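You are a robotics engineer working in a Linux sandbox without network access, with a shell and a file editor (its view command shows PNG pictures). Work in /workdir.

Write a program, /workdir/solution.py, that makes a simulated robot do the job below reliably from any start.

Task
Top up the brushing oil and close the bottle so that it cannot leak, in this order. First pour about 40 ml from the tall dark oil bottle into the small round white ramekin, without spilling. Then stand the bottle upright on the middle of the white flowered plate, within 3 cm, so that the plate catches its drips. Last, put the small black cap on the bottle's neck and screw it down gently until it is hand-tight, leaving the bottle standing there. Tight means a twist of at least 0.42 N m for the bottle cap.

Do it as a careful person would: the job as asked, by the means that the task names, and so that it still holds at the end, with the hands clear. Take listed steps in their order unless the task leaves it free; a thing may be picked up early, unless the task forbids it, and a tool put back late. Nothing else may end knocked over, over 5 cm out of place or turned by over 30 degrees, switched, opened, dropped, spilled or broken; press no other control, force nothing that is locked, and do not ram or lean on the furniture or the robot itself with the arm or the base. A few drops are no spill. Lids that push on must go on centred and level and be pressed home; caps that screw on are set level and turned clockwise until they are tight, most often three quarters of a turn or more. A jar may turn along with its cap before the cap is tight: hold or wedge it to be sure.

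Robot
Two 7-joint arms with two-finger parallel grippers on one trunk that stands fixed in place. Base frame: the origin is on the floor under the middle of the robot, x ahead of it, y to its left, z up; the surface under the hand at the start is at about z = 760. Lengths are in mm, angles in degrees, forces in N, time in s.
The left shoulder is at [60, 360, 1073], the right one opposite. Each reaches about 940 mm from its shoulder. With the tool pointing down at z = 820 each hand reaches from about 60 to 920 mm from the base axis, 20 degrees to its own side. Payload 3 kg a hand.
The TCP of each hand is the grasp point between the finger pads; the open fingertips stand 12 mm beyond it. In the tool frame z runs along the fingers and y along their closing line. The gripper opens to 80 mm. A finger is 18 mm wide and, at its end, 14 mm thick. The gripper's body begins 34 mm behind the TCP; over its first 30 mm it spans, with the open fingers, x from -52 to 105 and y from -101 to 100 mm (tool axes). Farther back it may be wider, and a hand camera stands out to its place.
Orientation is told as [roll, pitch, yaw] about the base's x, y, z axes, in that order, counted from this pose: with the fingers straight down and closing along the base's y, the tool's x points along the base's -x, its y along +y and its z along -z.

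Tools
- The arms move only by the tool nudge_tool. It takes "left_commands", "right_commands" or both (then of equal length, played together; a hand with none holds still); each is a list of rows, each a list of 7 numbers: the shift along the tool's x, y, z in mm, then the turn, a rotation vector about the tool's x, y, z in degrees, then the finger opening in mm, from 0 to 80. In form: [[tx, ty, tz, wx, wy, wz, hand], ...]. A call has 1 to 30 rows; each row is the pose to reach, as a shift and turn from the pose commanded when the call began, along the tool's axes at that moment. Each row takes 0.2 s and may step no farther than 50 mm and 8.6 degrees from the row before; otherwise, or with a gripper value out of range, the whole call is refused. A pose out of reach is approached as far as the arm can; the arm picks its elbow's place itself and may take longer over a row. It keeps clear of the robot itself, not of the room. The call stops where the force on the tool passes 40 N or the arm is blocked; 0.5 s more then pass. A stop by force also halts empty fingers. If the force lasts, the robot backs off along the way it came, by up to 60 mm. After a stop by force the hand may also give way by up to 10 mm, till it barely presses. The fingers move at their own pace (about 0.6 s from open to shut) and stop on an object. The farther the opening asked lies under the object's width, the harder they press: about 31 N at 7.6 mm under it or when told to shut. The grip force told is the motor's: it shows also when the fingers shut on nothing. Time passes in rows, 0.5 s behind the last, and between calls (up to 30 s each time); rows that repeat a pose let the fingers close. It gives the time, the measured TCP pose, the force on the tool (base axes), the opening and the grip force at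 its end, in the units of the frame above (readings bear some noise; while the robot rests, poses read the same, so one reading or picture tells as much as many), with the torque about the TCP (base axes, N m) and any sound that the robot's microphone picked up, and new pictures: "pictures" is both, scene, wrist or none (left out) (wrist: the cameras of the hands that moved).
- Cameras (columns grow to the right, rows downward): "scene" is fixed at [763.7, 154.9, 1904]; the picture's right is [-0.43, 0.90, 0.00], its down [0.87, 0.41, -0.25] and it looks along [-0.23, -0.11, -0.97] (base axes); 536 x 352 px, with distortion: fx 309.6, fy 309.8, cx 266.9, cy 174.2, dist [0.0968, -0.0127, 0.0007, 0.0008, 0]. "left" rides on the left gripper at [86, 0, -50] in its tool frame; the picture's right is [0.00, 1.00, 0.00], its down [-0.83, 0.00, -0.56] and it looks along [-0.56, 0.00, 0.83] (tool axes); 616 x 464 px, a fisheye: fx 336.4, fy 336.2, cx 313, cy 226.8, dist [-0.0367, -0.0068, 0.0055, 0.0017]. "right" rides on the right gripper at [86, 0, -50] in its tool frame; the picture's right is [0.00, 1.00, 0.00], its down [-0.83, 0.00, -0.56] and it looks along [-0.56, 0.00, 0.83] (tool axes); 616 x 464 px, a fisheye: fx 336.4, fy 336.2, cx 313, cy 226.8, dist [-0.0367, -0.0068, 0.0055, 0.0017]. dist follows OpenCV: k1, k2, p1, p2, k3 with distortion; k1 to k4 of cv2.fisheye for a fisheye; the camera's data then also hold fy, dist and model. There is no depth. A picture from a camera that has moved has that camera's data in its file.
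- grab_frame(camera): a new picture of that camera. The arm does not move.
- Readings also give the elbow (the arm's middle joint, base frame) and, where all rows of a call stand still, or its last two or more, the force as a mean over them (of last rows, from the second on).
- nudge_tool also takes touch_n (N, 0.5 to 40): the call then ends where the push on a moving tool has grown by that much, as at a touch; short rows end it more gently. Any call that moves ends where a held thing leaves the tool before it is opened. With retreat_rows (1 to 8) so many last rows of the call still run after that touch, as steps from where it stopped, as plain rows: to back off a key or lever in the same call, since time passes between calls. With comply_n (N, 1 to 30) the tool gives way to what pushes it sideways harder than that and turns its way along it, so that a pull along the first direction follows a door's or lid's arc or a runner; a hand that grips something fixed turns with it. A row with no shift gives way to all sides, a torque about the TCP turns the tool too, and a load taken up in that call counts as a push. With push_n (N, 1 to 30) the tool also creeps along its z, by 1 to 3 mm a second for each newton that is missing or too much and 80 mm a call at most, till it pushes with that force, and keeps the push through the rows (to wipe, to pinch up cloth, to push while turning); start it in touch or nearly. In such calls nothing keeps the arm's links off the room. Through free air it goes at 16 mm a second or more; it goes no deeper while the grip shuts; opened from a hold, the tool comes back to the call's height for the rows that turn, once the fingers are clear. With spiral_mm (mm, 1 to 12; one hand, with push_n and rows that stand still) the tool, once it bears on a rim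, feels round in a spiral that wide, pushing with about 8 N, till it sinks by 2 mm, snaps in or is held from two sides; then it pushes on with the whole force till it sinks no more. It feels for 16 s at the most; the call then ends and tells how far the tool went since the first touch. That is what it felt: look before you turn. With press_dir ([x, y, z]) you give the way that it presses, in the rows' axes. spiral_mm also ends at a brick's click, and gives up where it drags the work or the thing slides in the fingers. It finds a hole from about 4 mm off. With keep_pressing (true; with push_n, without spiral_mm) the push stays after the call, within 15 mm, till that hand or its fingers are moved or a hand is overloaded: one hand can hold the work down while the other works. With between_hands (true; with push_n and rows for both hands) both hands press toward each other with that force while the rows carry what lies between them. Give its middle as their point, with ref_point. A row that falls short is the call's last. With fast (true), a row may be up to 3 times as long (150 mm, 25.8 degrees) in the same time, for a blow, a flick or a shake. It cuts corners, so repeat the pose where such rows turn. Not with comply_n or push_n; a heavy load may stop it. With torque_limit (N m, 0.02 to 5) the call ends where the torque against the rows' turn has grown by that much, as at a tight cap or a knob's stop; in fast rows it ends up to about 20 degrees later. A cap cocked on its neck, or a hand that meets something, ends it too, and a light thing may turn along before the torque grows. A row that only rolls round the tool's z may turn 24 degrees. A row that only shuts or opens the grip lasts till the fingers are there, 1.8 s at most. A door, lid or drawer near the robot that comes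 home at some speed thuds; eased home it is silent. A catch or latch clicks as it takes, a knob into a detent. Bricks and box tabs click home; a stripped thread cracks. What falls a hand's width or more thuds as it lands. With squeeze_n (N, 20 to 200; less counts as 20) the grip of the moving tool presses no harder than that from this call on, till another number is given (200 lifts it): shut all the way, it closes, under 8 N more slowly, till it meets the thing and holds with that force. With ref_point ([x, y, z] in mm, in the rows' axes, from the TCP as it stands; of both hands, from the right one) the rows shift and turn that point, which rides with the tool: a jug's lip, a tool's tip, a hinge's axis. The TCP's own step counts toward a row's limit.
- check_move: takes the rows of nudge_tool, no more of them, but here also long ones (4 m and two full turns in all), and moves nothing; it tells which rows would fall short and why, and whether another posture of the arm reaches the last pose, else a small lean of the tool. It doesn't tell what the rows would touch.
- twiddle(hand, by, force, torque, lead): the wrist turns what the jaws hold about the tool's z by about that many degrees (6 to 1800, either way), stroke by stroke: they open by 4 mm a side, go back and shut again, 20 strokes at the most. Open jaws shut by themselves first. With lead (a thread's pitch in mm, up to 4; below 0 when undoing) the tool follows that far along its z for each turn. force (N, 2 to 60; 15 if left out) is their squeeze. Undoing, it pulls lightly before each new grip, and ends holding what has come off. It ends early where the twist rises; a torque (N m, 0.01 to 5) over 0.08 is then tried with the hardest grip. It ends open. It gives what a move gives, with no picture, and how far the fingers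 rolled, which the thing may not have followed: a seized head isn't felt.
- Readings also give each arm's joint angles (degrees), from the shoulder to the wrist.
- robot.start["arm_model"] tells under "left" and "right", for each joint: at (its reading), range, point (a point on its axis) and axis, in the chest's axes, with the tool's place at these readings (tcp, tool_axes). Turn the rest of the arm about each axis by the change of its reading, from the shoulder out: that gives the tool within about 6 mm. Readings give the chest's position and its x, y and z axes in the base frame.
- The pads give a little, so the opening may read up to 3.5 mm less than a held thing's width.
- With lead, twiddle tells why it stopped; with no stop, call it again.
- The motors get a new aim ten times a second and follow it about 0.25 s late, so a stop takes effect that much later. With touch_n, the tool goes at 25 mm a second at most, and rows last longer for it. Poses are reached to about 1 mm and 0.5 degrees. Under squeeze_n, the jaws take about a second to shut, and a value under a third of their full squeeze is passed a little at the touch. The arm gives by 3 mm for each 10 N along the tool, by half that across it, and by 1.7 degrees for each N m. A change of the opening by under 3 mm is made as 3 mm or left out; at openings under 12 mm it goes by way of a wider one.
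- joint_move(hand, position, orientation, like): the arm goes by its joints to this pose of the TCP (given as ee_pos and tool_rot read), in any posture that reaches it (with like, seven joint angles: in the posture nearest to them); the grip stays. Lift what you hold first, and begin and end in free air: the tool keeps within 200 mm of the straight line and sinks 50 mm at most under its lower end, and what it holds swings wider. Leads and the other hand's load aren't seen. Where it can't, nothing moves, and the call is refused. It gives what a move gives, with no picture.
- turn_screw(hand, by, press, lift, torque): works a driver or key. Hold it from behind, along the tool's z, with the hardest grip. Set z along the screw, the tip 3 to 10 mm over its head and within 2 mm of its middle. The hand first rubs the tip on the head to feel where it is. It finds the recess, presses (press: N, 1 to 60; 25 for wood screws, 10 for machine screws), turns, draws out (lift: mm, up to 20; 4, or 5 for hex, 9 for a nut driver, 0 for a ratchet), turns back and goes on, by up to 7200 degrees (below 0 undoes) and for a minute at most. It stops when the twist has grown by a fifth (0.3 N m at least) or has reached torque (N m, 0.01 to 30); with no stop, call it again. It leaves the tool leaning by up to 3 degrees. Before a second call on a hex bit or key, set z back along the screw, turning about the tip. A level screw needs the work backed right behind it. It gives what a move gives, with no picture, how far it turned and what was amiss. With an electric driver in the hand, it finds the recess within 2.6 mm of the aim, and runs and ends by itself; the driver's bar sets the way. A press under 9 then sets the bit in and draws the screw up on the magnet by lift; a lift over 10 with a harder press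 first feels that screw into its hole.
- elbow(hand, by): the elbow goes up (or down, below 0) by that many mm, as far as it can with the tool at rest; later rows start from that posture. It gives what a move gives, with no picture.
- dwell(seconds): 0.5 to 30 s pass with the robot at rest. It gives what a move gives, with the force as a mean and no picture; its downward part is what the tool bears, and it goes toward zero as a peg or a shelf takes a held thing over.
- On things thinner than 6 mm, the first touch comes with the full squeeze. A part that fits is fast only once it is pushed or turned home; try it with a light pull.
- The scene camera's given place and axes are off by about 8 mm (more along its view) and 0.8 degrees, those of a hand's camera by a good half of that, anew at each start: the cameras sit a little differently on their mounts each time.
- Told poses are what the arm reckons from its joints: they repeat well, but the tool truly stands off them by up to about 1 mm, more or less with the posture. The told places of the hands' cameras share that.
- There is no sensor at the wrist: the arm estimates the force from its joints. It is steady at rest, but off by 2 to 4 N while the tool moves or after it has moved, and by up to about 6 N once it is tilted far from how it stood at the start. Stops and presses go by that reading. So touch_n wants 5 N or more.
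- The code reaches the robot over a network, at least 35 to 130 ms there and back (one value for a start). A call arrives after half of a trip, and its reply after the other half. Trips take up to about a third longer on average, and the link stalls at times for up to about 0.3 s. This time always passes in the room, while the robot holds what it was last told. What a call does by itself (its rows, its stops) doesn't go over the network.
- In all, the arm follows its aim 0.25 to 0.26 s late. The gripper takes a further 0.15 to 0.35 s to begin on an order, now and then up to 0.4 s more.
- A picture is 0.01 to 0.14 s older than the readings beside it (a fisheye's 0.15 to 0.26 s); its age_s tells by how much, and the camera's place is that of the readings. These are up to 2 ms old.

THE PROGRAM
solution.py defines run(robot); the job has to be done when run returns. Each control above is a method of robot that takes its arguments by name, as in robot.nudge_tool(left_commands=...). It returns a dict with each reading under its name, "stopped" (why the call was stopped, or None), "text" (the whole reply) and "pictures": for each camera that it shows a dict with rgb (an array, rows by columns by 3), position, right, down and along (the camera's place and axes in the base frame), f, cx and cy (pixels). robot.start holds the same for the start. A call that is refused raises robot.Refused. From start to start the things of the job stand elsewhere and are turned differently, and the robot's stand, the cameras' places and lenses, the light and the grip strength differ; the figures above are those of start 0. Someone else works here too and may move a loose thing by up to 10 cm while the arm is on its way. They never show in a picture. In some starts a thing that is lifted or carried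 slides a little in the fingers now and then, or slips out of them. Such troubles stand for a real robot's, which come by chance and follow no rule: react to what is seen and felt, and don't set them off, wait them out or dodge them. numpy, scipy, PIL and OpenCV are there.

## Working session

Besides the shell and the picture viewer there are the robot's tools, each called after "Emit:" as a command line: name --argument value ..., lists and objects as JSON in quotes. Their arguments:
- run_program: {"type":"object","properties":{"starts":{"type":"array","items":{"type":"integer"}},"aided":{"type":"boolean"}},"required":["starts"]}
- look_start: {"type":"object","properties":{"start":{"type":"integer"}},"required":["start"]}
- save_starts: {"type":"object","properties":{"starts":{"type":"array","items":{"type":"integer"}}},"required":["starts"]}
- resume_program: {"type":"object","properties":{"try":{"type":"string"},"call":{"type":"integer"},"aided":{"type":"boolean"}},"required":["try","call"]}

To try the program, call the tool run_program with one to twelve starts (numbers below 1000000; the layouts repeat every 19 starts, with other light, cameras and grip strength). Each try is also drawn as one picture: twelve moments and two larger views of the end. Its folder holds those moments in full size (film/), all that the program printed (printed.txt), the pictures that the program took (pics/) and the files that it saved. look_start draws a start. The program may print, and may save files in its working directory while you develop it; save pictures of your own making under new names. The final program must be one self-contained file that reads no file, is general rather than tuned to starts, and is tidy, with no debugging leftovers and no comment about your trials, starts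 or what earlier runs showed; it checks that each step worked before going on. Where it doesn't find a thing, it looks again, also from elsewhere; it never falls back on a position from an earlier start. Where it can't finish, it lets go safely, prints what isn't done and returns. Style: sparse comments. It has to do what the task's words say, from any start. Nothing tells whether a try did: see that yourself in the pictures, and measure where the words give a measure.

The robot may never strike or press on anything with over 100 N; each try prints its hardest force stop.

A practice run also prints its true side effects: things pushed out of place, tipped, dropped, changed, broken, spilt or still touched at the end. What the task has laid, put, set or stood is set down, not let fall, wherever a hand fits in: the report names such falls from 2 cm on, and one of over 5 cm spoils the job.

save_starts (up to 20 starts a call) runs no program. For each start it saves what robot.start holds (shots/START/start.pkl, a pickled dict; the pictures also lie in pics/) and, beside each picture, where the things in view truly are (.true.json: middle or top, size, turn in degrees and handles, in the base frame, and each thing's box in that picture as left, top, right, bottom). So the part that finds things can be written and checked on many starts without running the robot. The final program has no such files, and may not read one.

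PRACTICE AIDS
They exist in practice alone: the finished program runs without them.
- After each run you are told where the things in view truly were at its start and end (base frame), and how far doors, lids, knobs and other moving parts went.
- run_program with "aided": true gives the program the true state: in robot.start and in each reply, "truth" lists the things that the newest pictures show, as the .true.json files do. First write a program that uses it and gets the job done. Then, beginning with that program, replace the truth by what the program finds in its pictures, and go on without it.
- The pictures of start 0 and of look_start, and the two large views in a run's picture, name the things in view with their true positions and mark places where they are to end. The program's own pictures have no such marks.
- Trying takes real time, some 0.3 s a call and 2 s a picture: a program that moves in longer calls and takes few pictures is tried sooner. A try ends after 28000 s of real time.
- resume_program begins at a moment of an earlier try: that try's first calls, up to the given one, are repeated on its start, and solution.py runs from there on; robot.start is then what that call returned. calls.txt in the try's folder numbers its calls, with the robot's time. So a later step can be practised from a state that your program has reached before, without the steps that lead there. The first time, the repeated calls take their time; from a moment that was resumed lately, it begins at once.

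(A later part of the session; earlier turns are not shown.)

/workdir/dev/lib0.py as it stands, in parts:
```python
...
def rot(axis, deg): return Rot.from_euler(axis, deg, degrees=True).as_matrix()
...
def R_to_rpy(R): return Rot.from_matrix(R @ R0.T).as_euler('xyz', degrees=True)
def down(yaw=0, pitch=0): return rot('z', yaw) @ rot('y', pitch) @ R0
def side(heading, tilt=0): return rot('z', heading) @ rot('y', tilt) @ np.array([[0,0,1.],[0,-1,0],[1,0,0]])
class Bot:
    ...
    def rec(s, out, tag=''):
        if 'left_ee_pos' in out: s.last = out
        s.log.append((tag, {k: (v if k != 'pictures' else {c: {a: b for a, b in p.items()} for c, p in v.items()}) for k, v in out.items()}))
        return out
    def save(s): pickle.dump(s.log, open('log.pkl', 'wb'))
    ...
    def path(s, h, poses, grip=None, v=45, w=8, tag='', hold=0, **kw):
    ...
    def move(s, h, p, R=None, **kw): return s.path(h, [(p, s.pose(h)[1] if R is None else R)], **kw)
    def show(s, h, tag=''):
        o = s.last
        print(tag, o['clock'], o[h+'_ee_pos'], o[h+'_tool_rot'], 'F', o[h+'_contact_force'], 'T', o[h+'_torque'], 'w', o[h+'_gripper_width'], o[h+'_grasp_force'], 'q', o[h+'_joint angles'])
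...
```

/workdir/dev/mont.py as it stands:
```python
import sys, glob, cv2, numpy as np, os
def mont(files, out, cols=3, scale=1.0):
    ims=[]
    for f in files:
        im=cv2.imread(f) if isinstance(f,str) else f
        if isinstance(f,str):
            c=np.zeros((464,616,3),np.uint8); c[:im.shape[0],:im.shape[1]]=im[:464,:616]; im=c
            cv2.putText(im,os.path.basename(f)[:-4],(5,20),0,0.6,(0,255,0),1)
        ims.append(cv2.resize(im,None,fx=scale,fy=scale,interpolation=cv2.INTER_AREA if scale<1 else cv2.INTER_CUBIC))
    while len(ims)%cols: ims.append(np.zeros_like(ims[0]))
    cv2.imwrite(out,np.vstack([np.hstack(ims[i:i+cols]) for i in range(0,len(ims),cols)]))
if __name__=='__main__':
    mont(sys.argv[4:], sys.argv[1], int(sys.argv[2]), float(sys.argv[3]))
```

View /workdir/tmp/m.png

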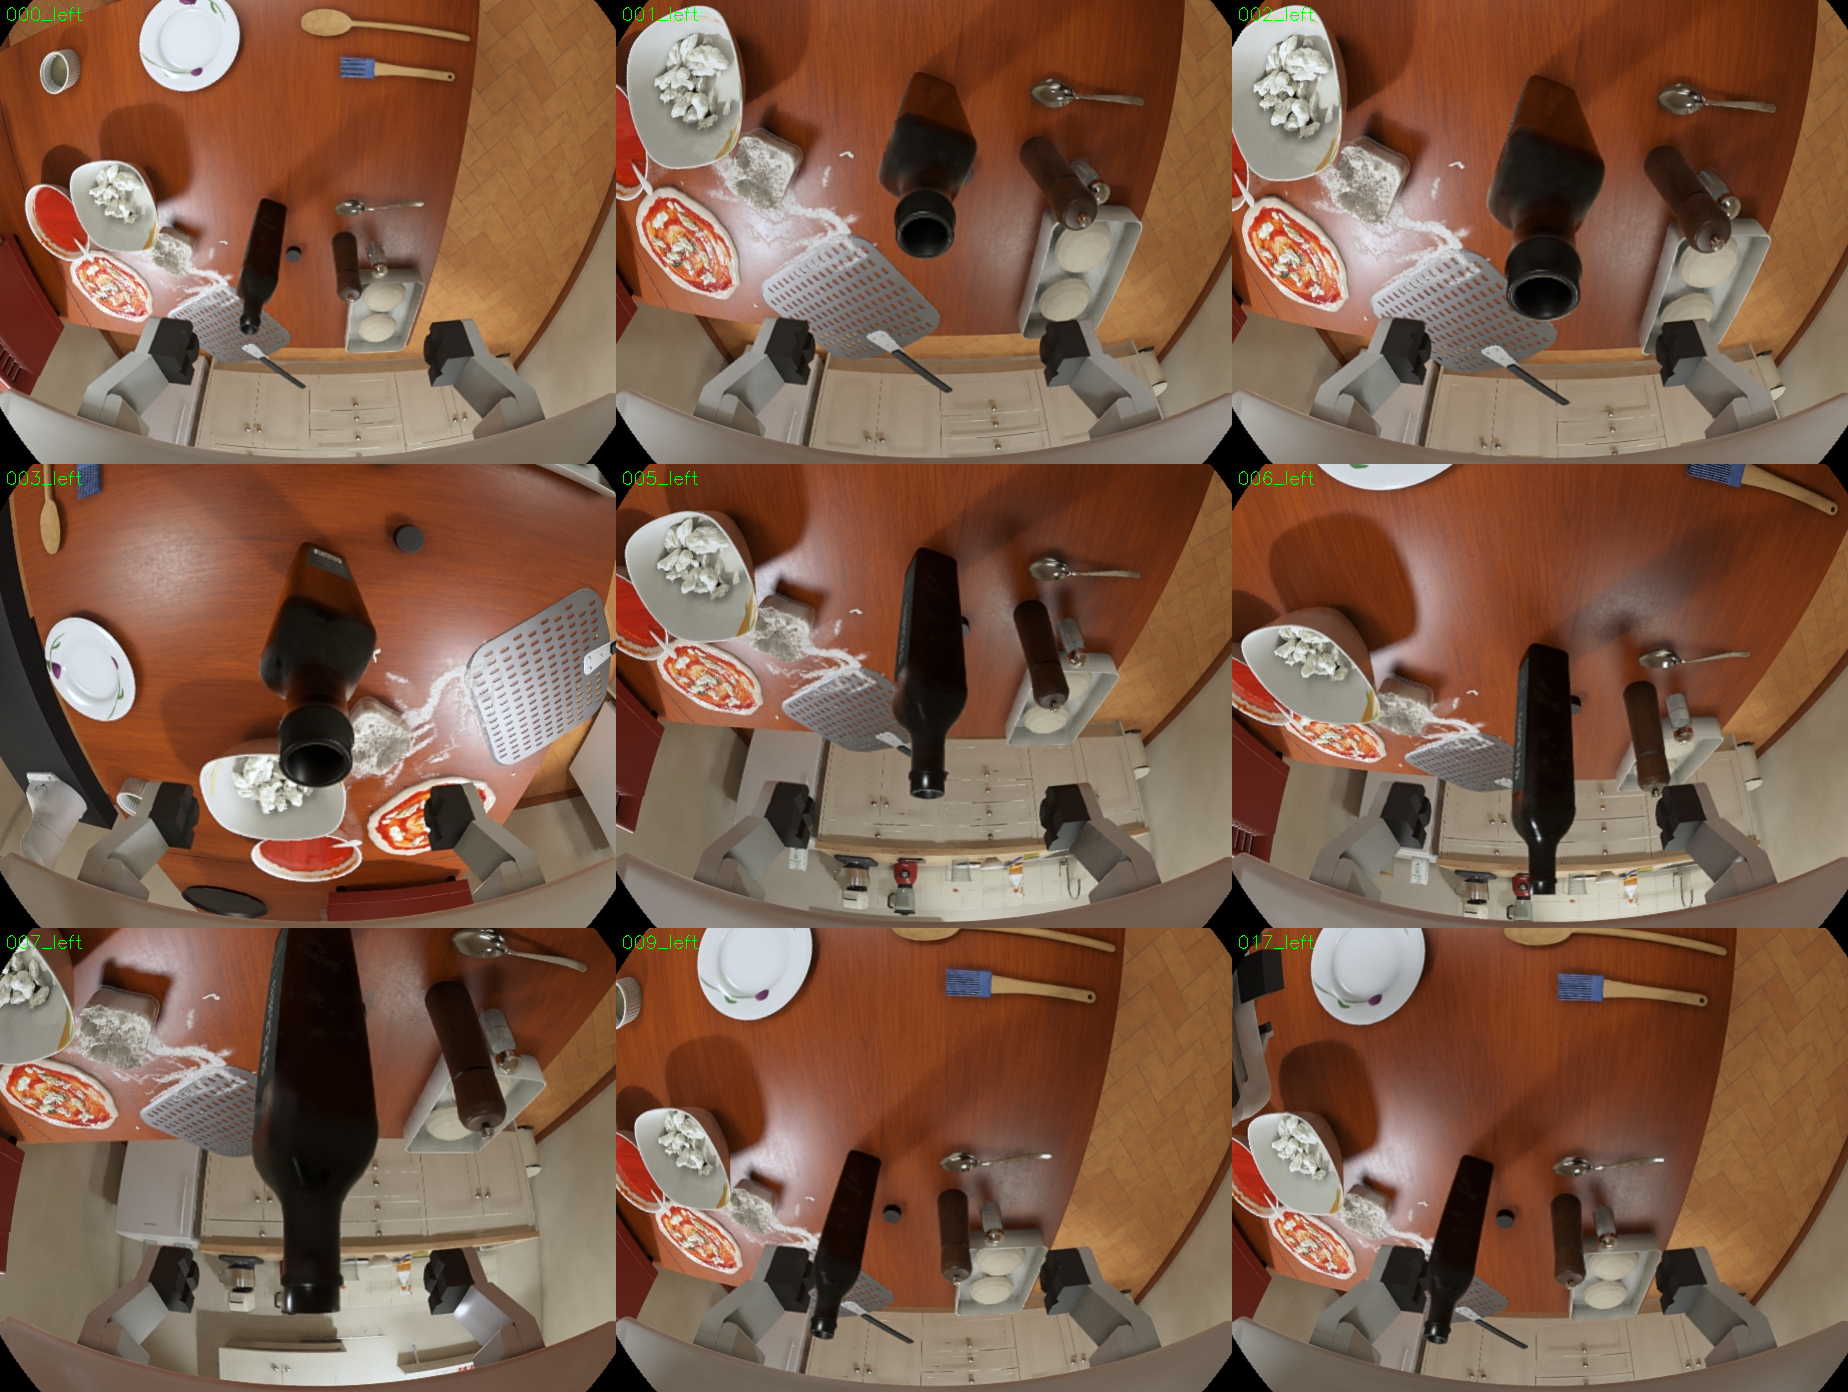

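View /workdir/tmp/m2.png

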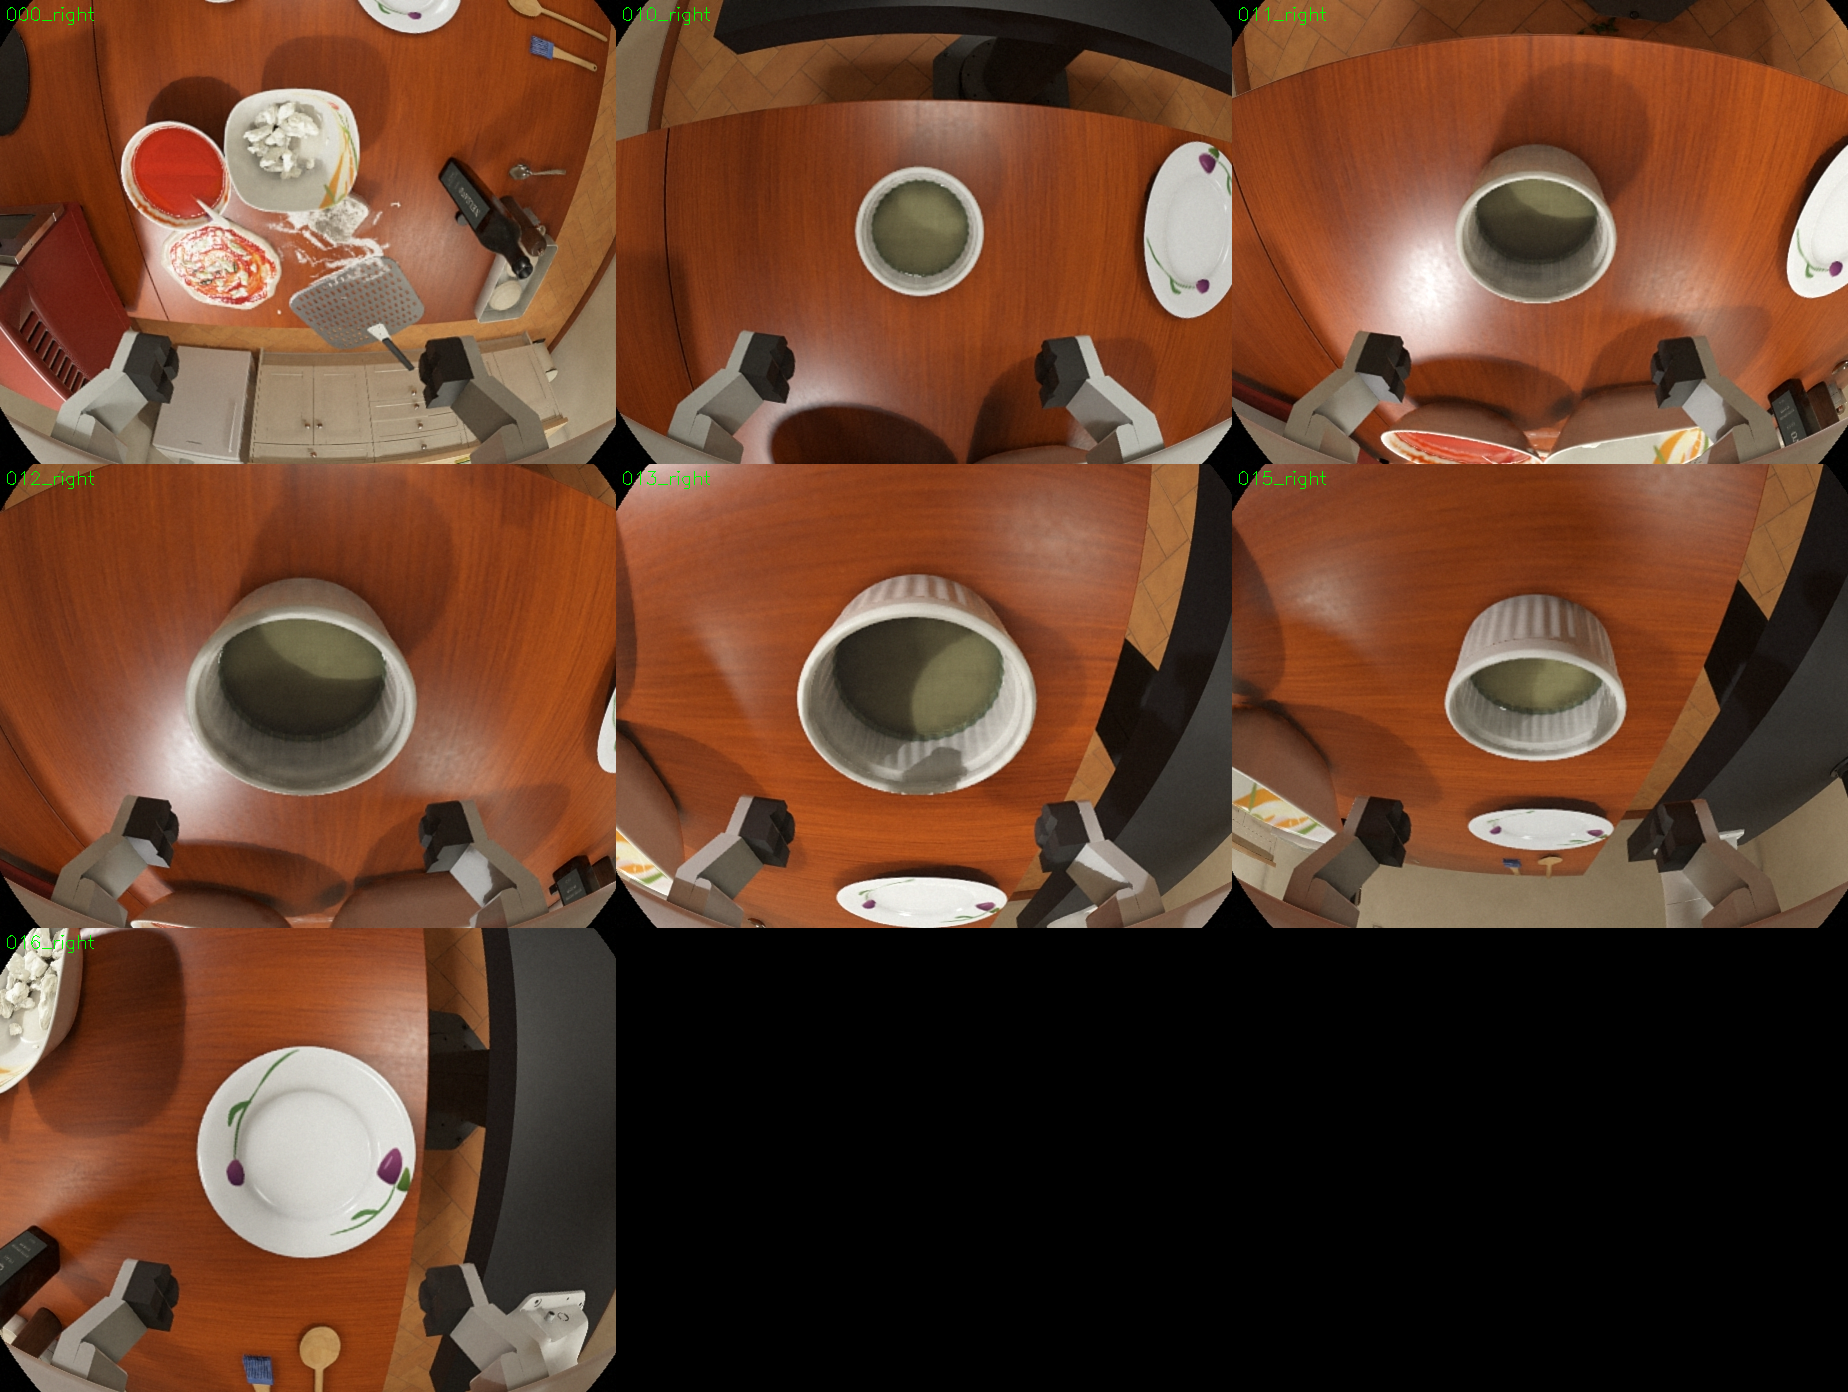

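```bash
cd /workdir && cat > dev/kin0.py <<'EOF'
def skew(a): return np.array([[0,-a[2],a[1]],[a[2],0,-a[0]],[-a[1],a[0],0.]])
class Chain:
    def __init__(s, start, h):
        m = start['arm_model'][h]
        s.at = np.array(m['at']); s.lo, s.hi = np.array(m['range']).T
        c = np.array(start['chest position'])
        s.pt = np.array(m['point']) + c
        s.ax = np.array(m['axis']); s.ax /= np.linalg.norm(s.ax, axis=1)[:, None]
        s.tcp = np.array(m['tcp']) + c
        s.R = Rot.from_matrix(np.array(m['tool_axes']).T).as_matrix()
        s.K = np.array([skew(a) for a in s.ax]); s.K2 = s.K @ s.K
    def fk(s, q):
        q = np.atleast_2d(q); n = len(q); d = np.radians(q - s.at)
        R = np.tile(np.eye(3), (n,1,1)); t = np.zeros((n,3)); P = np.empty((n,7,3)); A = np.empty((n,7,3))
        for i in range(7):
            P[:,i] = R @ s.pt[i] + t; A[:,i] = R @ s.ax[i]
            R = R @ (np.eye(3) + np.sin(d[:,i])[:,None,None]*s.K[i] + (1-np.cos(d[:,i]))[:,None,None]*s.K2[i])
            t = P[:,i] - R @ s.pt[i]
        return R @ s.tcp + t, R @ s.R, P, A
    def ik(s, q, p, R, iters=8, W=None, margin=0):
        q = np.atleast_2d(q).astype(float).copy()
        W = np.ones(7) if W is None else W
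        for _ in range(iters):
            pc, Rc, P, A = s.fk(q)
            e = np.concatenate([(p-pc)/1000, Rot.from_matrix(R @ Rc.transpose(0,2,1)).as_rotvec()*0.3], 1)
            J = np.concatenate([np.cross(A, (pc[:,None]-P)/1000), A*0.3], 2).transpose(0,2,1)
            JW = J*W
            dq = (JW.transpose(0,2,1) @ np.linalg.solve(JW @ J.transpose(0,2,1) + 1e-4*np.eye(6), e[...,None]))[...,0]
            dq *= np.minimum(1, 0.4/(np.abs(dq).max(1, keepdims=True)+1e-9))
            q = np.clip(q + np.degrees(dq), s.lo+margin, s.hi-margin)
        pc, Rc, P, A = s.fk(q)
        err = np.linalg.norm(p-pc, axis=1) + 300*np.linalg.norm(Rot.from_matrix(R @ Rc.transpose(0,2,1)).as_rotvec(), axis=1)
        return q, err
EOF
cat > dev/t1.py <<'EOF'
exec(open('dev/lib0.py').read()); exec(open('dev/kin0.py').read())
st = pickle.load(open('shots/0/start.pkl','rb')); log = pickle.load(open('runs/002_start0/log.pkl','rb'))
for h in ['left','right']:
    ch = Chain(st,h); prev = st
    for tag,o in log:
        if 'clock' not in o: continue
        q0 = np.array(prev[h+'_joint angles']); q1 = np.array(o[h+'_joint angles'])
        if abs(q1-q0).max()>2:
            p0,Ra = ch.fk(q0)[:2]; p1,Rb = ch.fk(q1)[:2]; q=q0
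            rv = Rot.from_matrix(Ra[0].T@Rb[0]).as_rotvec()
            for u in np.linspace(0,1,20): q,e = ch.ik(q,p0+(p1-p0)*u,Ra[0]@Rot.from_rotvec(rv*u).as_matrix(),3)
            print(h,tag,'fkerr',p1[0]-o[h+'_ee_pos'],'pred-true',q[0]-q1)
        prev=o
# posture families for the side grasp
rng=np.random.default_rng(0)
for h in ['left','right']:
  ch = Chain(st,h)
  for up in [1,0]:
    for head in range(-75,91,30):
        R = side(head) @ (np.eye(3) if up else rot('z',180))
        q,e = ch.ik(rng.uniform(ch.lo,ch.hi,(600,7)), np.array([800,-40,890.]), R, 40)
        q=q[e<1]
        if not len(q): print(h,up,head,'none'); continue
        _,_,P,_ = ch.fk(q)
        m = np.minimum(q-ch.lo,ch.hi-q).min(1); z = np.minimum(P[:,4,2]-70,P[:,3,2]-150)-760
        sc = np.minimum(m*3,z); i=sc.argmax()
        print(h,'camup' if up else 'camdn',head,len(q),q[i].round(0),'margin',m[i].round(),'wrist',P[i,4].round(),'elbow',P[i,3].round())
EOF
python3 dev/t1.py
```

```text
left top0 fkerr [ 0.03 -0.23  0.12] pred-true [-0.04  0.    0.05 -0.   -0.03  0.    0.01]
left top1 fkerr [-0.15 -0.05 -1.03] pred-true [-0.04  0.    0.05 -0.   -0.03  0.    0.01]
left top2 fkerr [-0.04 -0.07 -0.75] pred-true [-0.33  0.07  0.47 -0.01 -0.25  0.03  0.13]
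left top3 fkerr [-0.39 -0.47 -0.19] pred-true [-0.5  -0.03  0.48  0.    0.13 -0.01 -0.09]
left side fkerr [ 0.24  0.13 -0.05] pred-true [-0.11 -0.01  0.11  0.    0.08 -0.   -0.06]
left neck fkerr [-0.41 -0.04 -0.72] pred-true [-0.05  0.    0.06 -0.   -0.02  0.    0.01]
left back fkerr [-0.14 -0.3   0.1 ] pred-true [-0.32 -0.03  0.28 -0.    0.11  0.01 -0.1 ]
right ram fkerr [ 0.12  0.17 -0.21] pred-true [ 0.89 -0.   -0.89  0.   -0.04 -0.    0.03]
right ram fkerr [-0.03  0.05 -0.38] pred-true [ 0.01  0.   -0.01  0.   -0.01 -0.    0.01]
right ram fkerr [ 0.29 -0.12 -0.2 ] pred-true [ 0.18  0.   -0.19  0.   -0.05 -0.    0.04]
right ram fkerr [0.58 0.34 0.55] pred-true [ 0.3  -0.   -0.33 -0.   -0.1   0.    0.07]
right ram fkerr [0.64 0.43 0.22] pred-true [ 0.57 -0.06 -0.67  0.03 -0.4  -0.07  0.28]
right plate fkerr [ 0.49 -0.2  -0.11] pred-true [ 0.22 -0.02 -0.23  0.    0.05 -0.01 -0.03]
left camup -75 150 [ 19.  63.  -0.  68. 114.  65.  44.] margin 36.0 wrist [688. 144. 953.] elbow [ 362.  256. 1142.]
left camup -45 99 [ -6.  68.  46.  75. 135.  32.  -6.] margin 29.0 wrist [660. 113. 977.] elbow [ 379.  336. 1137.]
left camup -15 107 [  67.   72.  -53.   75. -139.   30.   16.] margin 25.0 wrist [594. -11. 974.] elbow [ 246.   96. 1122.]
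left camup 15 186 [  36.   62.    2.   70. -119.   64.  -42.] margin 37.0 wrist [585. -37. 955.] elbow [ 316.  172. 1151.]
left 1 45 none
left 1 75 none
left camdn -75 142 [  20.   63.   -2.   68.  115.   66. -136.] margin 36.0 wrist [687. 144. 953.] elbow [ 361.  252. 1142.]
left camdn -45 85 [  -3.   65.   40.   76.  138.   35. -183.] margin 26.0 wrist [657. 109. 978.] elbow [ 376.  323. 1149.]
left camdn -15 105 [  68.   74.  -55.   75. -139.   29. -162.] margin 25.0 wrist [593. -13. 974.] elbow [ 243.   93. 1117.]
left camdn 15 12 [   1.   81.   59.   75. -164.   84.  117.] margin 0.0 wrist [580. -18. 930.] elbow [ 378.  283. 1080.]
left 0 45 none
left 0 75 none
right 1 -75 none
right camup -45 196 [ 37.  70.   1.  56. -95.  84. -54.] margin 29.0 wrist [603.  56. 942.] elbow [ 319. -163. 1101.]
right camup -15 139 [  40.   54.  -11.   84. -119.   58.  -30.] margin 45.0 wrist [589. -29. 966.] elbow [ 302. -176. 1192.]
right camup 15 89 [  74.   81.  -66.   86. -148.   31.   41.] margin 16.0 wrist [585. -38. 956.] elbow [ 218.  -75. 1091.]
right camup 45 129 [-17.  64.  47.  86. 129.  35.  -2.] margin 35.0 wrist [ 656. -189.  978.] elbow [ 373. -391. 1160.]
right camup 75 165 [ 12.  59.  -0.  76. 110.  71.  42.] margin 40.0 wrist [ 689. -225.  955.] elbow [ 366. -294. 1167.]
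right 0 -75 none
right camdn -45 37 [-111.  -92.  110.   59.  -21.   57.  112.] margin 7.0 wrist [596.  49. 923.] elbow [ 248.  -96. 1033.]
right camdn -15 46 [-111.  -72.  125.   82.  -88.   32. -204.] margin 5.0 wrist [591. -21. 970.] elbow [ 237.  -91. 1127.]
right camdn 15 98 [-105.  -82.  113.   86. -147.   31. -137.] margin 17.0 wrist [585. -36. 955.] elbow [ 216.  -73. 1085.]
right camdn 45 106 [ -13.   61.   42.   86.  131.   38. -179.] margin 30.0 wrist [ 653. -186.  978.] elbow [ 370. -377. 1173.]
right camdn 75 171 [  14.   59.   -3.   76.  112.   72. -138.] margin 40.0 wrist [ 689. -225.  955.] elbow [ 365. -288. 1167.]
```

```bash
cd /workdir && cat >> dev/kin0.py <<'EOF'
def best_q(ch, p, R, sign=None, near=None, n=600, seed=0):
    rng=np.random.default_rng(seed)
    q,e = ch.ik(rng.uniform(ch.lo,ch.hi,(n,7)), np.array(p,float), R, 40)
    q=q[e<1]
    if sign: q=q[(q[:,4]*sign>0)&(q[:,5]>0)]
    if not len(q): return None
    _,_,P,_ = ch.fk(q)
    m = np.minimum(q-ch.lo,ch.hi-q).min(1); z = np.minimum(P[:,4,2]-70,P[:,3,2]-150)-760
    sc = np.minimum(m*3,z) + 0.05*P[:,3,2] - 0.1*abs(q[:,0])- 0.1*abs(q[:,2])
    return q[sc.argmax()]
def tr(o,name):
    for t in o.get('truth') or []:
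        if t['name']==name: return t
EOF
cat > dev/t2.py <<'EOF'
exec(open('dev/lib0.py').read()); exec(open('dev/kin0.py').read())
st = pickle.load(open('shots/0/start.pkl','rb')); ch=Chain(st,'right')
def track(q,poses):
    worst=99
    for p1,Rb in poses:
        p0,Ra = ch.fk(q)[:2]; rv = Rot.from_matrix(Ra[0].T@Rb).as_rotvec()
        for u in np.linspace(0,1,12)[1:]:
            q,e = ch.ik(q,p0+(p1-p0)*u,Ra[0]@Rot.from_rotvec(rv*u).as_matrix(),3); worst=min(worst,np.minimum(q-ch.lo,ch.hi-q).min()-e[0])
    return q,worst
R=side(68); p=np.array([745,185,885.])
q=best_q(ch,p,R,1); print(q)
ram=np.array([384,-246,860.])
for az in [45,90,120,150,180]:
  for psi in [-45,0,45]:
    def pose(t,up=0):
        Rr=rot('z',az)@rot('y',t)@side(psi); m=ram.copy(); m[2]=max(m[2],760+306*np.cos(np.radians(t))+45)+up
        return m-Rr[:,0]*181,Rr
    q2,w=track(q,[(p+[0,0,100],R),pose(30,80),pose(50,40),pose(70),pose(90),pose(100)])
    print(az,psi,q2.round(),round(w))
EOF
python3 dev/t2.py
```

```text
[ 27.08  65.69  10.93  62.83 125.49  45.84  32.03]
45 -45 [[-54. -25. 124. 173. 137. -26.  62.]] -389
45 0 [[-36. -81.  75. 174.  66.  82.  98.]] -462
45 45 [[-17. -11.   2. 163.  15.  73. 113.]] 6
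90 -45 [[-27. -17.  20. 169. 164.  18. -91.]] -132
90 0 [[-24. -17.  17. 169. -11.  26.  92.]] 5
90 45 [[  9.   9. -14. 138.  -9.  78.  94.]] 25
120 -45 [[ -2.  -4.  -4. 157. 129.  24. -74.]] 14
120 0 [[  6.  -4. -12. 156. -23.  23.  75.]] 18
120 45 [[ 21.  17. -16. 127. -21.  77.  80.]] 34
150 -45 [[  1.   5.  -4. 146.  95.  35. -62.]] 28
150 0 [[ 21.   5. -17. 147. -12.  21.  44.]] 27
150 45 [[ 29.  20. -13. 123. -34.  71.  70.]] 34
180 -45 [[  3.  13.  -0. 135.  72.  48. -60.]] 34
180 0 [[ 23.   9. -10. 141.  -2.  20.  15.]] 33
180 45 [[ 37.  19. -12. 125. -47.  61.  62.]] 34
```

```bash
cd /workdir && cat > dev/e2.py <<'EOF'
def aim(target, az, zen, dist, off=20):
    R = down(az, -(zen-34.2+off))
    v = rot('z',az) @ np.array([np.sin(np.radians(zen)),0,-np.cos(np.radians(zen))])
    return np.array(target,float) - v*dist - R @ np.array([86,0,-50.]), R
def run(robot):
    b = Bot(robot); ch = Chain(robot.start,'right')
    b.move('left',[450,350,1200],down(0))
    R = side(68); p = np.array([745,185,885.]) - R[:,2]*2
    pre = p - R[:,2]*80 + [0,0,120]
    q = best_q(ch,p,R,1); q,_ = ch.ik(q,pre,R,20); print(q)
    b.move('right',[568,-150,1200],down(0))
    o = b.rec(robot.joint_move(hand='right',position=list(pre),orientation=list(R_to_rpy(R)),like=list(q[0]))); print(o['text'][:200]); b.show('right','pre')
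    o = b.path('right',[(p-R[:,2]*60+[0,0,20],R),(p,R)],v=25,pictures='both'); b.show('right','at')
    o = b.move('right',p,R,grip=0,hold=5,pictures='wrist'); b.show('right','shut'); print(tr(o,'olive oil bottle'))
    o = b.move('right',p+[0,0,100],R,v=20,pictures='both'); b.show('right','lift'); print(tr(o,'olive oil bottle'))
    ram=np.array([384,-246,850.]); az=120
    def pose(t,up=0):
        Rr=rot('z',az)@rot('y',t)@side(0); m=ram-rot('z',az)[:,0]*15; m[2]=max(m[2],760+306*np.cos(np.radians(t))+45)+up
        return m-Rr[:,0]*181,Rr
    o = b.path('right',[pose(30,80),pose(50,20),pose(65)],v=30,w=5,pictures='both'); b.show('right','65'); print(tr(o,'olive oil bottle'))
    pl,Rl = aim([384,-246,800],az+180-40,45,270)
    b.path('left',[(pl+[0,150,100],Rl),(pl,Rl)],pictures='both'); b.show('left','obs')
    for t in range(67,92,2):
        o = b.move('right',*pose(t),hold=5); b.show('right',str(t)); print(o.get('right_mean force'))
        o = b.rec(robot.grab_frame(camera='left'),str(t)); print(tr(o,'olive oil bottle'),tr(o,'oil dish'))
    o = b.path('right',[pose(80),pose(70)],pictures='both')
    b.rec(robot.grab_frame(camera='left'),'end')
    b.save()
EOF
cat dev/lib0.py dev/kin0.py dev/e2.py > solution.py
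```

```text
(no output)
```

Emit:
run_program --starts '[0]' --aided true

```text
start 0: the program ran to its end; ended at 36 s after 36 calls; force stops 15, the hardest at 71 N; side effects: mozzarella was pushed out of place; mozzarella was pushed out of place; mozzarella was pushed out of place; mozzarella was pushed out of place; mozzarella was pushed out of place; oil bottle is still touched; picture: runs/003_start0/film.png
truly, at the start (base frame, mm): olive oil bottle middle [745.0, 185.0, 913.0], turned -22.0 degrees; oil dish middle [384.0, -246.0, 783.0], turned 65.0 degrees; plate top [385.0, 54.0, 765.0], turned -171.0 degrees
truly, at the end (base frame, mm): olive oil bottle middle [458.0, -361.0, 916.0], turned 34.0 degrees; oil dish middle [355.0, -266.0, 783.0], turned 36.0 degrees; plate top [385.0, 54.0, 765.0], turned -171.0 degrees; mozzarella piece middle [637.0, -196.0, 790.0], turned -87.0 degrees; flowered plate middle [385.0, 54.0, 769.0], turned -171.0 degrees; mozzarella piece middle [628.0, -173.0, 787.0], turned -81.0 degrees; mozzarella piece middle [655.0, -209.0, 781.0], turned -87.0 degrees; mozzarella piece middle [635.0, -139.0, 787.0], turned -71.0 degrees; mozzarella piece middle [669.0, -204.0, 796.0], turned -85.0 degrees; mozzarella piece middle [634.0, -162.0, 777.0], turned -52.0 degrees; sauce bowl middle [733.0, -356.0, 796.0], turned -91.0 degrees; mozzarella piece middle [648.0, -184.0, 776.0], turned -64.0 degrees; mozzarella piece middle [683.0, -205.0, 783.0], turned -72.0 degrees; mozzarella piece middle [652.0, -156.0, 774.0], turned -88.0 degrees; mozzarella piece middle [695.0, -206.0, 792.0], turned -64.0 degrees; tablespoon middle [775.0, -338.0, 805.0], turned -130.0 degrees
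ings are from after the stop); the commanded pose is now the measured one
85 31.4 [464.4, -370.6, 970.0] [-1.3, 47.7, -58.1] F [-0.1, 2.8, -3.2] T [-0.16, -0.02, -0.22] w 58.1 30.8 q [-7.4, 5.6, -8.1, 129.4, 29.6, 85.8, 28.4]
None
{'name': 'olive oil bottle', 'centre': [456.0, -359.0, 916.0], 'size': [58.0, 58.0, 306.0], 'yaw': 33.0, 'tilt': 8, 'foot_top_z': [760.0, 1072.0]} {'name': 'oil dish', 'centre': [355.0, -266.0, 783.0], 'size': [90.0, 88.0, 46.0], 'yaw': 36.0, 'tilt': 0, 'foot_top_z': [760.0, 806.0]}
STOP  stopped in row 2 (right hand): the force on the tool passed its limit at 44 N (the readings are from after the stop); the commanded pose is now the measured one
87 32.5 [465.0, -370.8, 969.8] [-1.3, 47.3, -57.5] F [0.0, 1.3, -2.2] T [0.08, 0.23, -0.11] w 58.1 30.5 q [-7.2, 5.4, -8.0, 129.4, 29.2, 85.6, 28.3]
None
{'name': 'olive oil bottle', 'centre': [456.0, -359.0, 916.0], 'size': [58.0, 58.0, 306.0], 'yaw': 34.0, 'tilt': 7, 'foot_top_z': [760.0, 1072.0]} {'name': 'oil dish', 'centre': [355.0, -266.0, 783.0], 'size': [90.0, 88.0, 46.0], 'yaw': 36.0, 'tilt': 0, 'foot_top_z': [760.0, 806.0]}
STOP  stopped in row 2 (right hand): the force on the tool passed its limit at 71 N (the readings are from after the stop); the commanded pose is now the measured one
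89 33.5 [468.5, -376.1, 971.1] [-1.5, 46.3, -57.6] F [-0.6, -0.8, -5.4] T [-0.26, 0.27, -0.17] w 57.5 29.0 q [-7.3, 5.4, -8.2, 128.9, 28.4, 85.3, 28.6]
None
{'name': 'olive oil bottle', 'centre': [457.0, -360.0, 916.0], 'size': [58.0, 58.0, 306.0], 'yaw': 34.0, 'tilt': 7, 'foot_top_z': [760.0, 1072.0]} {'name': 'oil dish', 'centre': [355.0, -266.0, 783.0], 'size': [90.0, 88.0, 46.0], 'yaw': 36.0, 'tilt': 0, 'foot_top_z': [760.0, 806.0]}
STOP  stopped in row 2 (right hand): the force on the tool passed its limit at 54 N (the readings are from after the stop); the commanded pose is now the measured one
91 34.5 [467.2, -374.1, 970.9] [-1.5, 43.7, -57.4] F [-0.3, 2.0, -1.8] T [0.0, 0.23, -0.05] w 58.0 30.5 q [-6.7, 4.1, -7.9, 130.2, 27.4, 82.8, 29.3]
None
{'name': 'olive oil bottle', 'centre': [457.0, -360.0, 916.0], 'size': [58.0, 58.0, 306.0], 'yaw': 34.0, 'tilt': 7, 'foot_top_z': [760.0, 1071.0]} {'name': 'oil dish', 'centre': [355.0, -266.0, 783.0], 'size': [90.0, 88.0, 46.0], 'yaw': 36.0, 'tilt': 0, 'foot_top_z': [760.0, 806.0]}
STOP  stopped in row 2 (right hand): the force on the tool passed its limit at 45 N (the readings are from after the stop); the commanded pose is now the measured one
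```

```bash
cd /workdir && head -22 runs/003_start0/printed.txt | cut -c1-260; ls runs/003_start0/pics | grep png | head -20 | tr '\n' ' '; python3 dev/mont.py tmp/m.png 3 0.7 $(ls runs/003_start0/pics/*.png | sed -n '4,12p')
```

```text
[[ 18.91  39.87  13.09  91.35 124.97  49.4   32.24]]
clock: 6.0
left_ee_pos: [450.1, 350.0, 1200.2]
left_tool_rot: [0.0, -0.1, -0.1]
left_contact_force: [-1.0, 0.6, -0.6]
left_torque: [-0.07, 0.11, -0.03]
left_gripper_width: 80.0
left_grasp_force: 0.1
l
pre 6.0 [714.2, 108.6, 1004.8] [169.1, 89.8, 57.3] F [-1.6, 0.7, -0.9] T [-0.01, 0.31, -0.59] w 80.0 0.1 q [17.5, 40.2, 14.7, 91.3, 124.3, 49.2, 31.7]
at 8.2 [744.7, 182.3, 886.0] [44.5, 90.0, -67.6] F [-2.4, 2.1, 0.2] T [-0.1, 0.24, -0.69] w 80.0 0.1 q [25.2, 65.6, 13.7, 63.3, 123.7, 45.0, 31.2]
shut 9.9 [743.8, 184.4, 884.5] [67.3, 90.0, -44.8] F [-1.8, 1.6, -0.8] T [0.01, 0.26, -0.73] w 58.1 31.4 q [25.3, 65.8, 13.8, 63.1, 123.7, 44.9, 31.0]
{'name': 'olive oil bottle', 'centre': [744.0, 185.0, 913.0], 'size': [58.0, 58.0, 306.0], 'yaw': -22.0, 'tilt': 0, 'foot_top_z': [760.0, 1066.0]}
lift 12.2 [744.1, 182.8, 983.9] [43.4, 89.7, -68.8] F [-1.2, 2.3, -8.3] T [-0.06, 0.19, -0.68] w 58.2 30.7 q [25.4, 54.1, 13.3, 69.6, 122.7, 41.3, 36.1]
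{'name': 'olive oil bottle', 'centre': [744.0, 184.0, 927.0], 'size': [58.0, 58.0, 306.0], 'yaw': -22.0, 'tilt': 1, 'foot_top_z': [773.0, 1080.0]}
STOP  stopped in row 25 (right hand): the force on the tool passed its limit at 42 N (the readings are from after the stop); the commanded pose is now the measured one
65 17.7 [453.4, -358.9, 970.6] [0.0, 51.7, -59.5] F [0.8, 2.5, -5.7] T [-0.23, 0.12, -0.2] w 58.1 30.6 q [-7.8, 4.7, -8.2, 131.8, 33.2, 87.0, 27.9]
{'name': 'olive oil bottle', 'centre': [447.0, -349.0, 915.0], 'size': [58.0, 58.0, 306.0], 'yaw': 30.0, 'tilt': 7, 'foot_top_z': [760.0, 1071.0]}
obs 21.8 [399.3, -156.0, 991.7] [-0.2, -30.8, -100.1] F [-0.3, 0.8, -1.8] T [-0.37, 0.1, 0.03] w 80.0 0.1 q [52.3, 10.5, 2.2, 123.3, 43.9, 31.5, -80.9]
STOP  stopped in row 2 (right hand): the force on the tool passed its limit at 40 N (the readings are from after the stop); the commanded pose is now the measured one
000_left.png 000_right.png 000_scene.png 005_right.png 005_scene.png 006_right.png 007_right.png 007_scene.png 008_right.png 008_scene.png 009_left.png 009_scene.png 011_left.png 013_left.png 015_left.png 017_left.png 019_left.png 022_left.png 024_left.png 026_left.png 
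```

View /workdir/tmp/m.png

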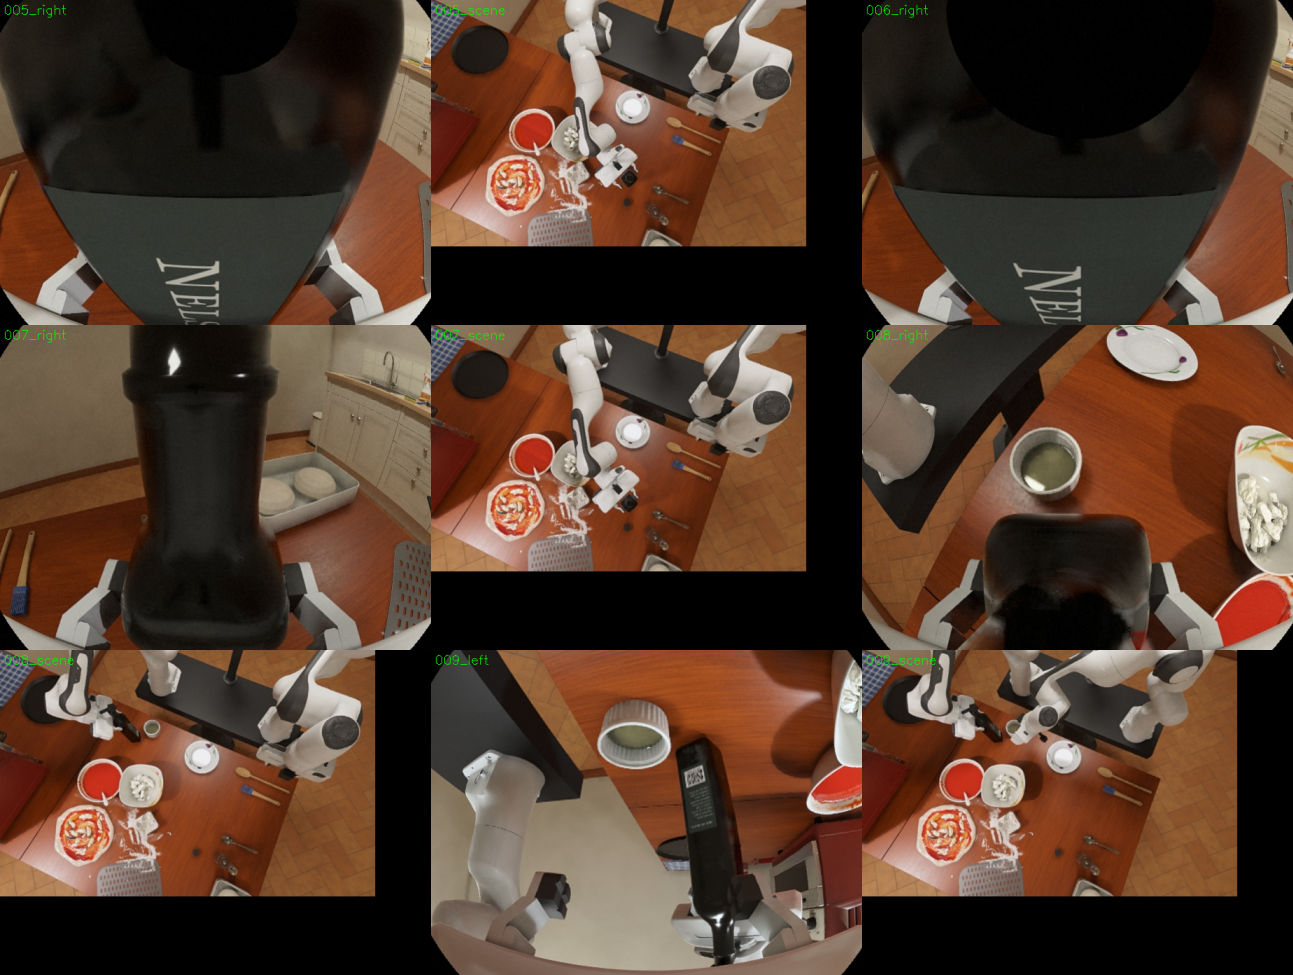

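```bash
cd /workdir && cat > dev/e3.py <<'EOF'
import warnings; warnings.filterwarnings('ignore')
def run(robot):
    b = Bot(robot); ch = Chain(robot.start,'right')
    t = tr(robot.start,'olive oil bottle'); c=np.array(t['centre'])
    b.move('left',[450,350,1200],down(0))
    az=np.degrees(np.arctan2(c[1]+360,c[0]-60)); head=az+15+(t['yaw']-az-15)%90
    R = side(head); p = np.array([c[0],c[1],895.]) - R[:,2]*2
    pre = p - R[:,2]*80 + [0,0,120]
    q = best_q(ch,p,R,1); q,_ = ch.ik(q,pre,R,20)
    o = b.rec(robot.joint_move(hand='right',position=list(pre),orientation=list(R_to_rpy(R)),like=list(q[0])))
    o = b.path('right',[(p-R[:,2]*60+[0,0,20],R),(p,R)],v=25)
    def rep(tag):
        t=tr(o,'olive oil bottle'); print(tag,o['clock'],round(o['right_ee_pos'][2]-895),t and (t['foot_top_z'][0]-760,t['tilt']),o['right_contact_force'],o['right_gripper_width'],o['right_grasp_force'])
    o = b.move('right',p,R,grip=0,hold=8,pictures='scene',squeeze_n=120); rep('shut')
    for z in [6,12,20,30,45,60,80,100,100,100,50,10,0]:
        o = b.move('right',p+[0,0,z],R,v=10,pictures='scene'); rep('lift')
    b.save()
EOF
cat dev/lib0.py dev/kin0.py dev/e3.py > solution.py
```

```text
(no output)
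```

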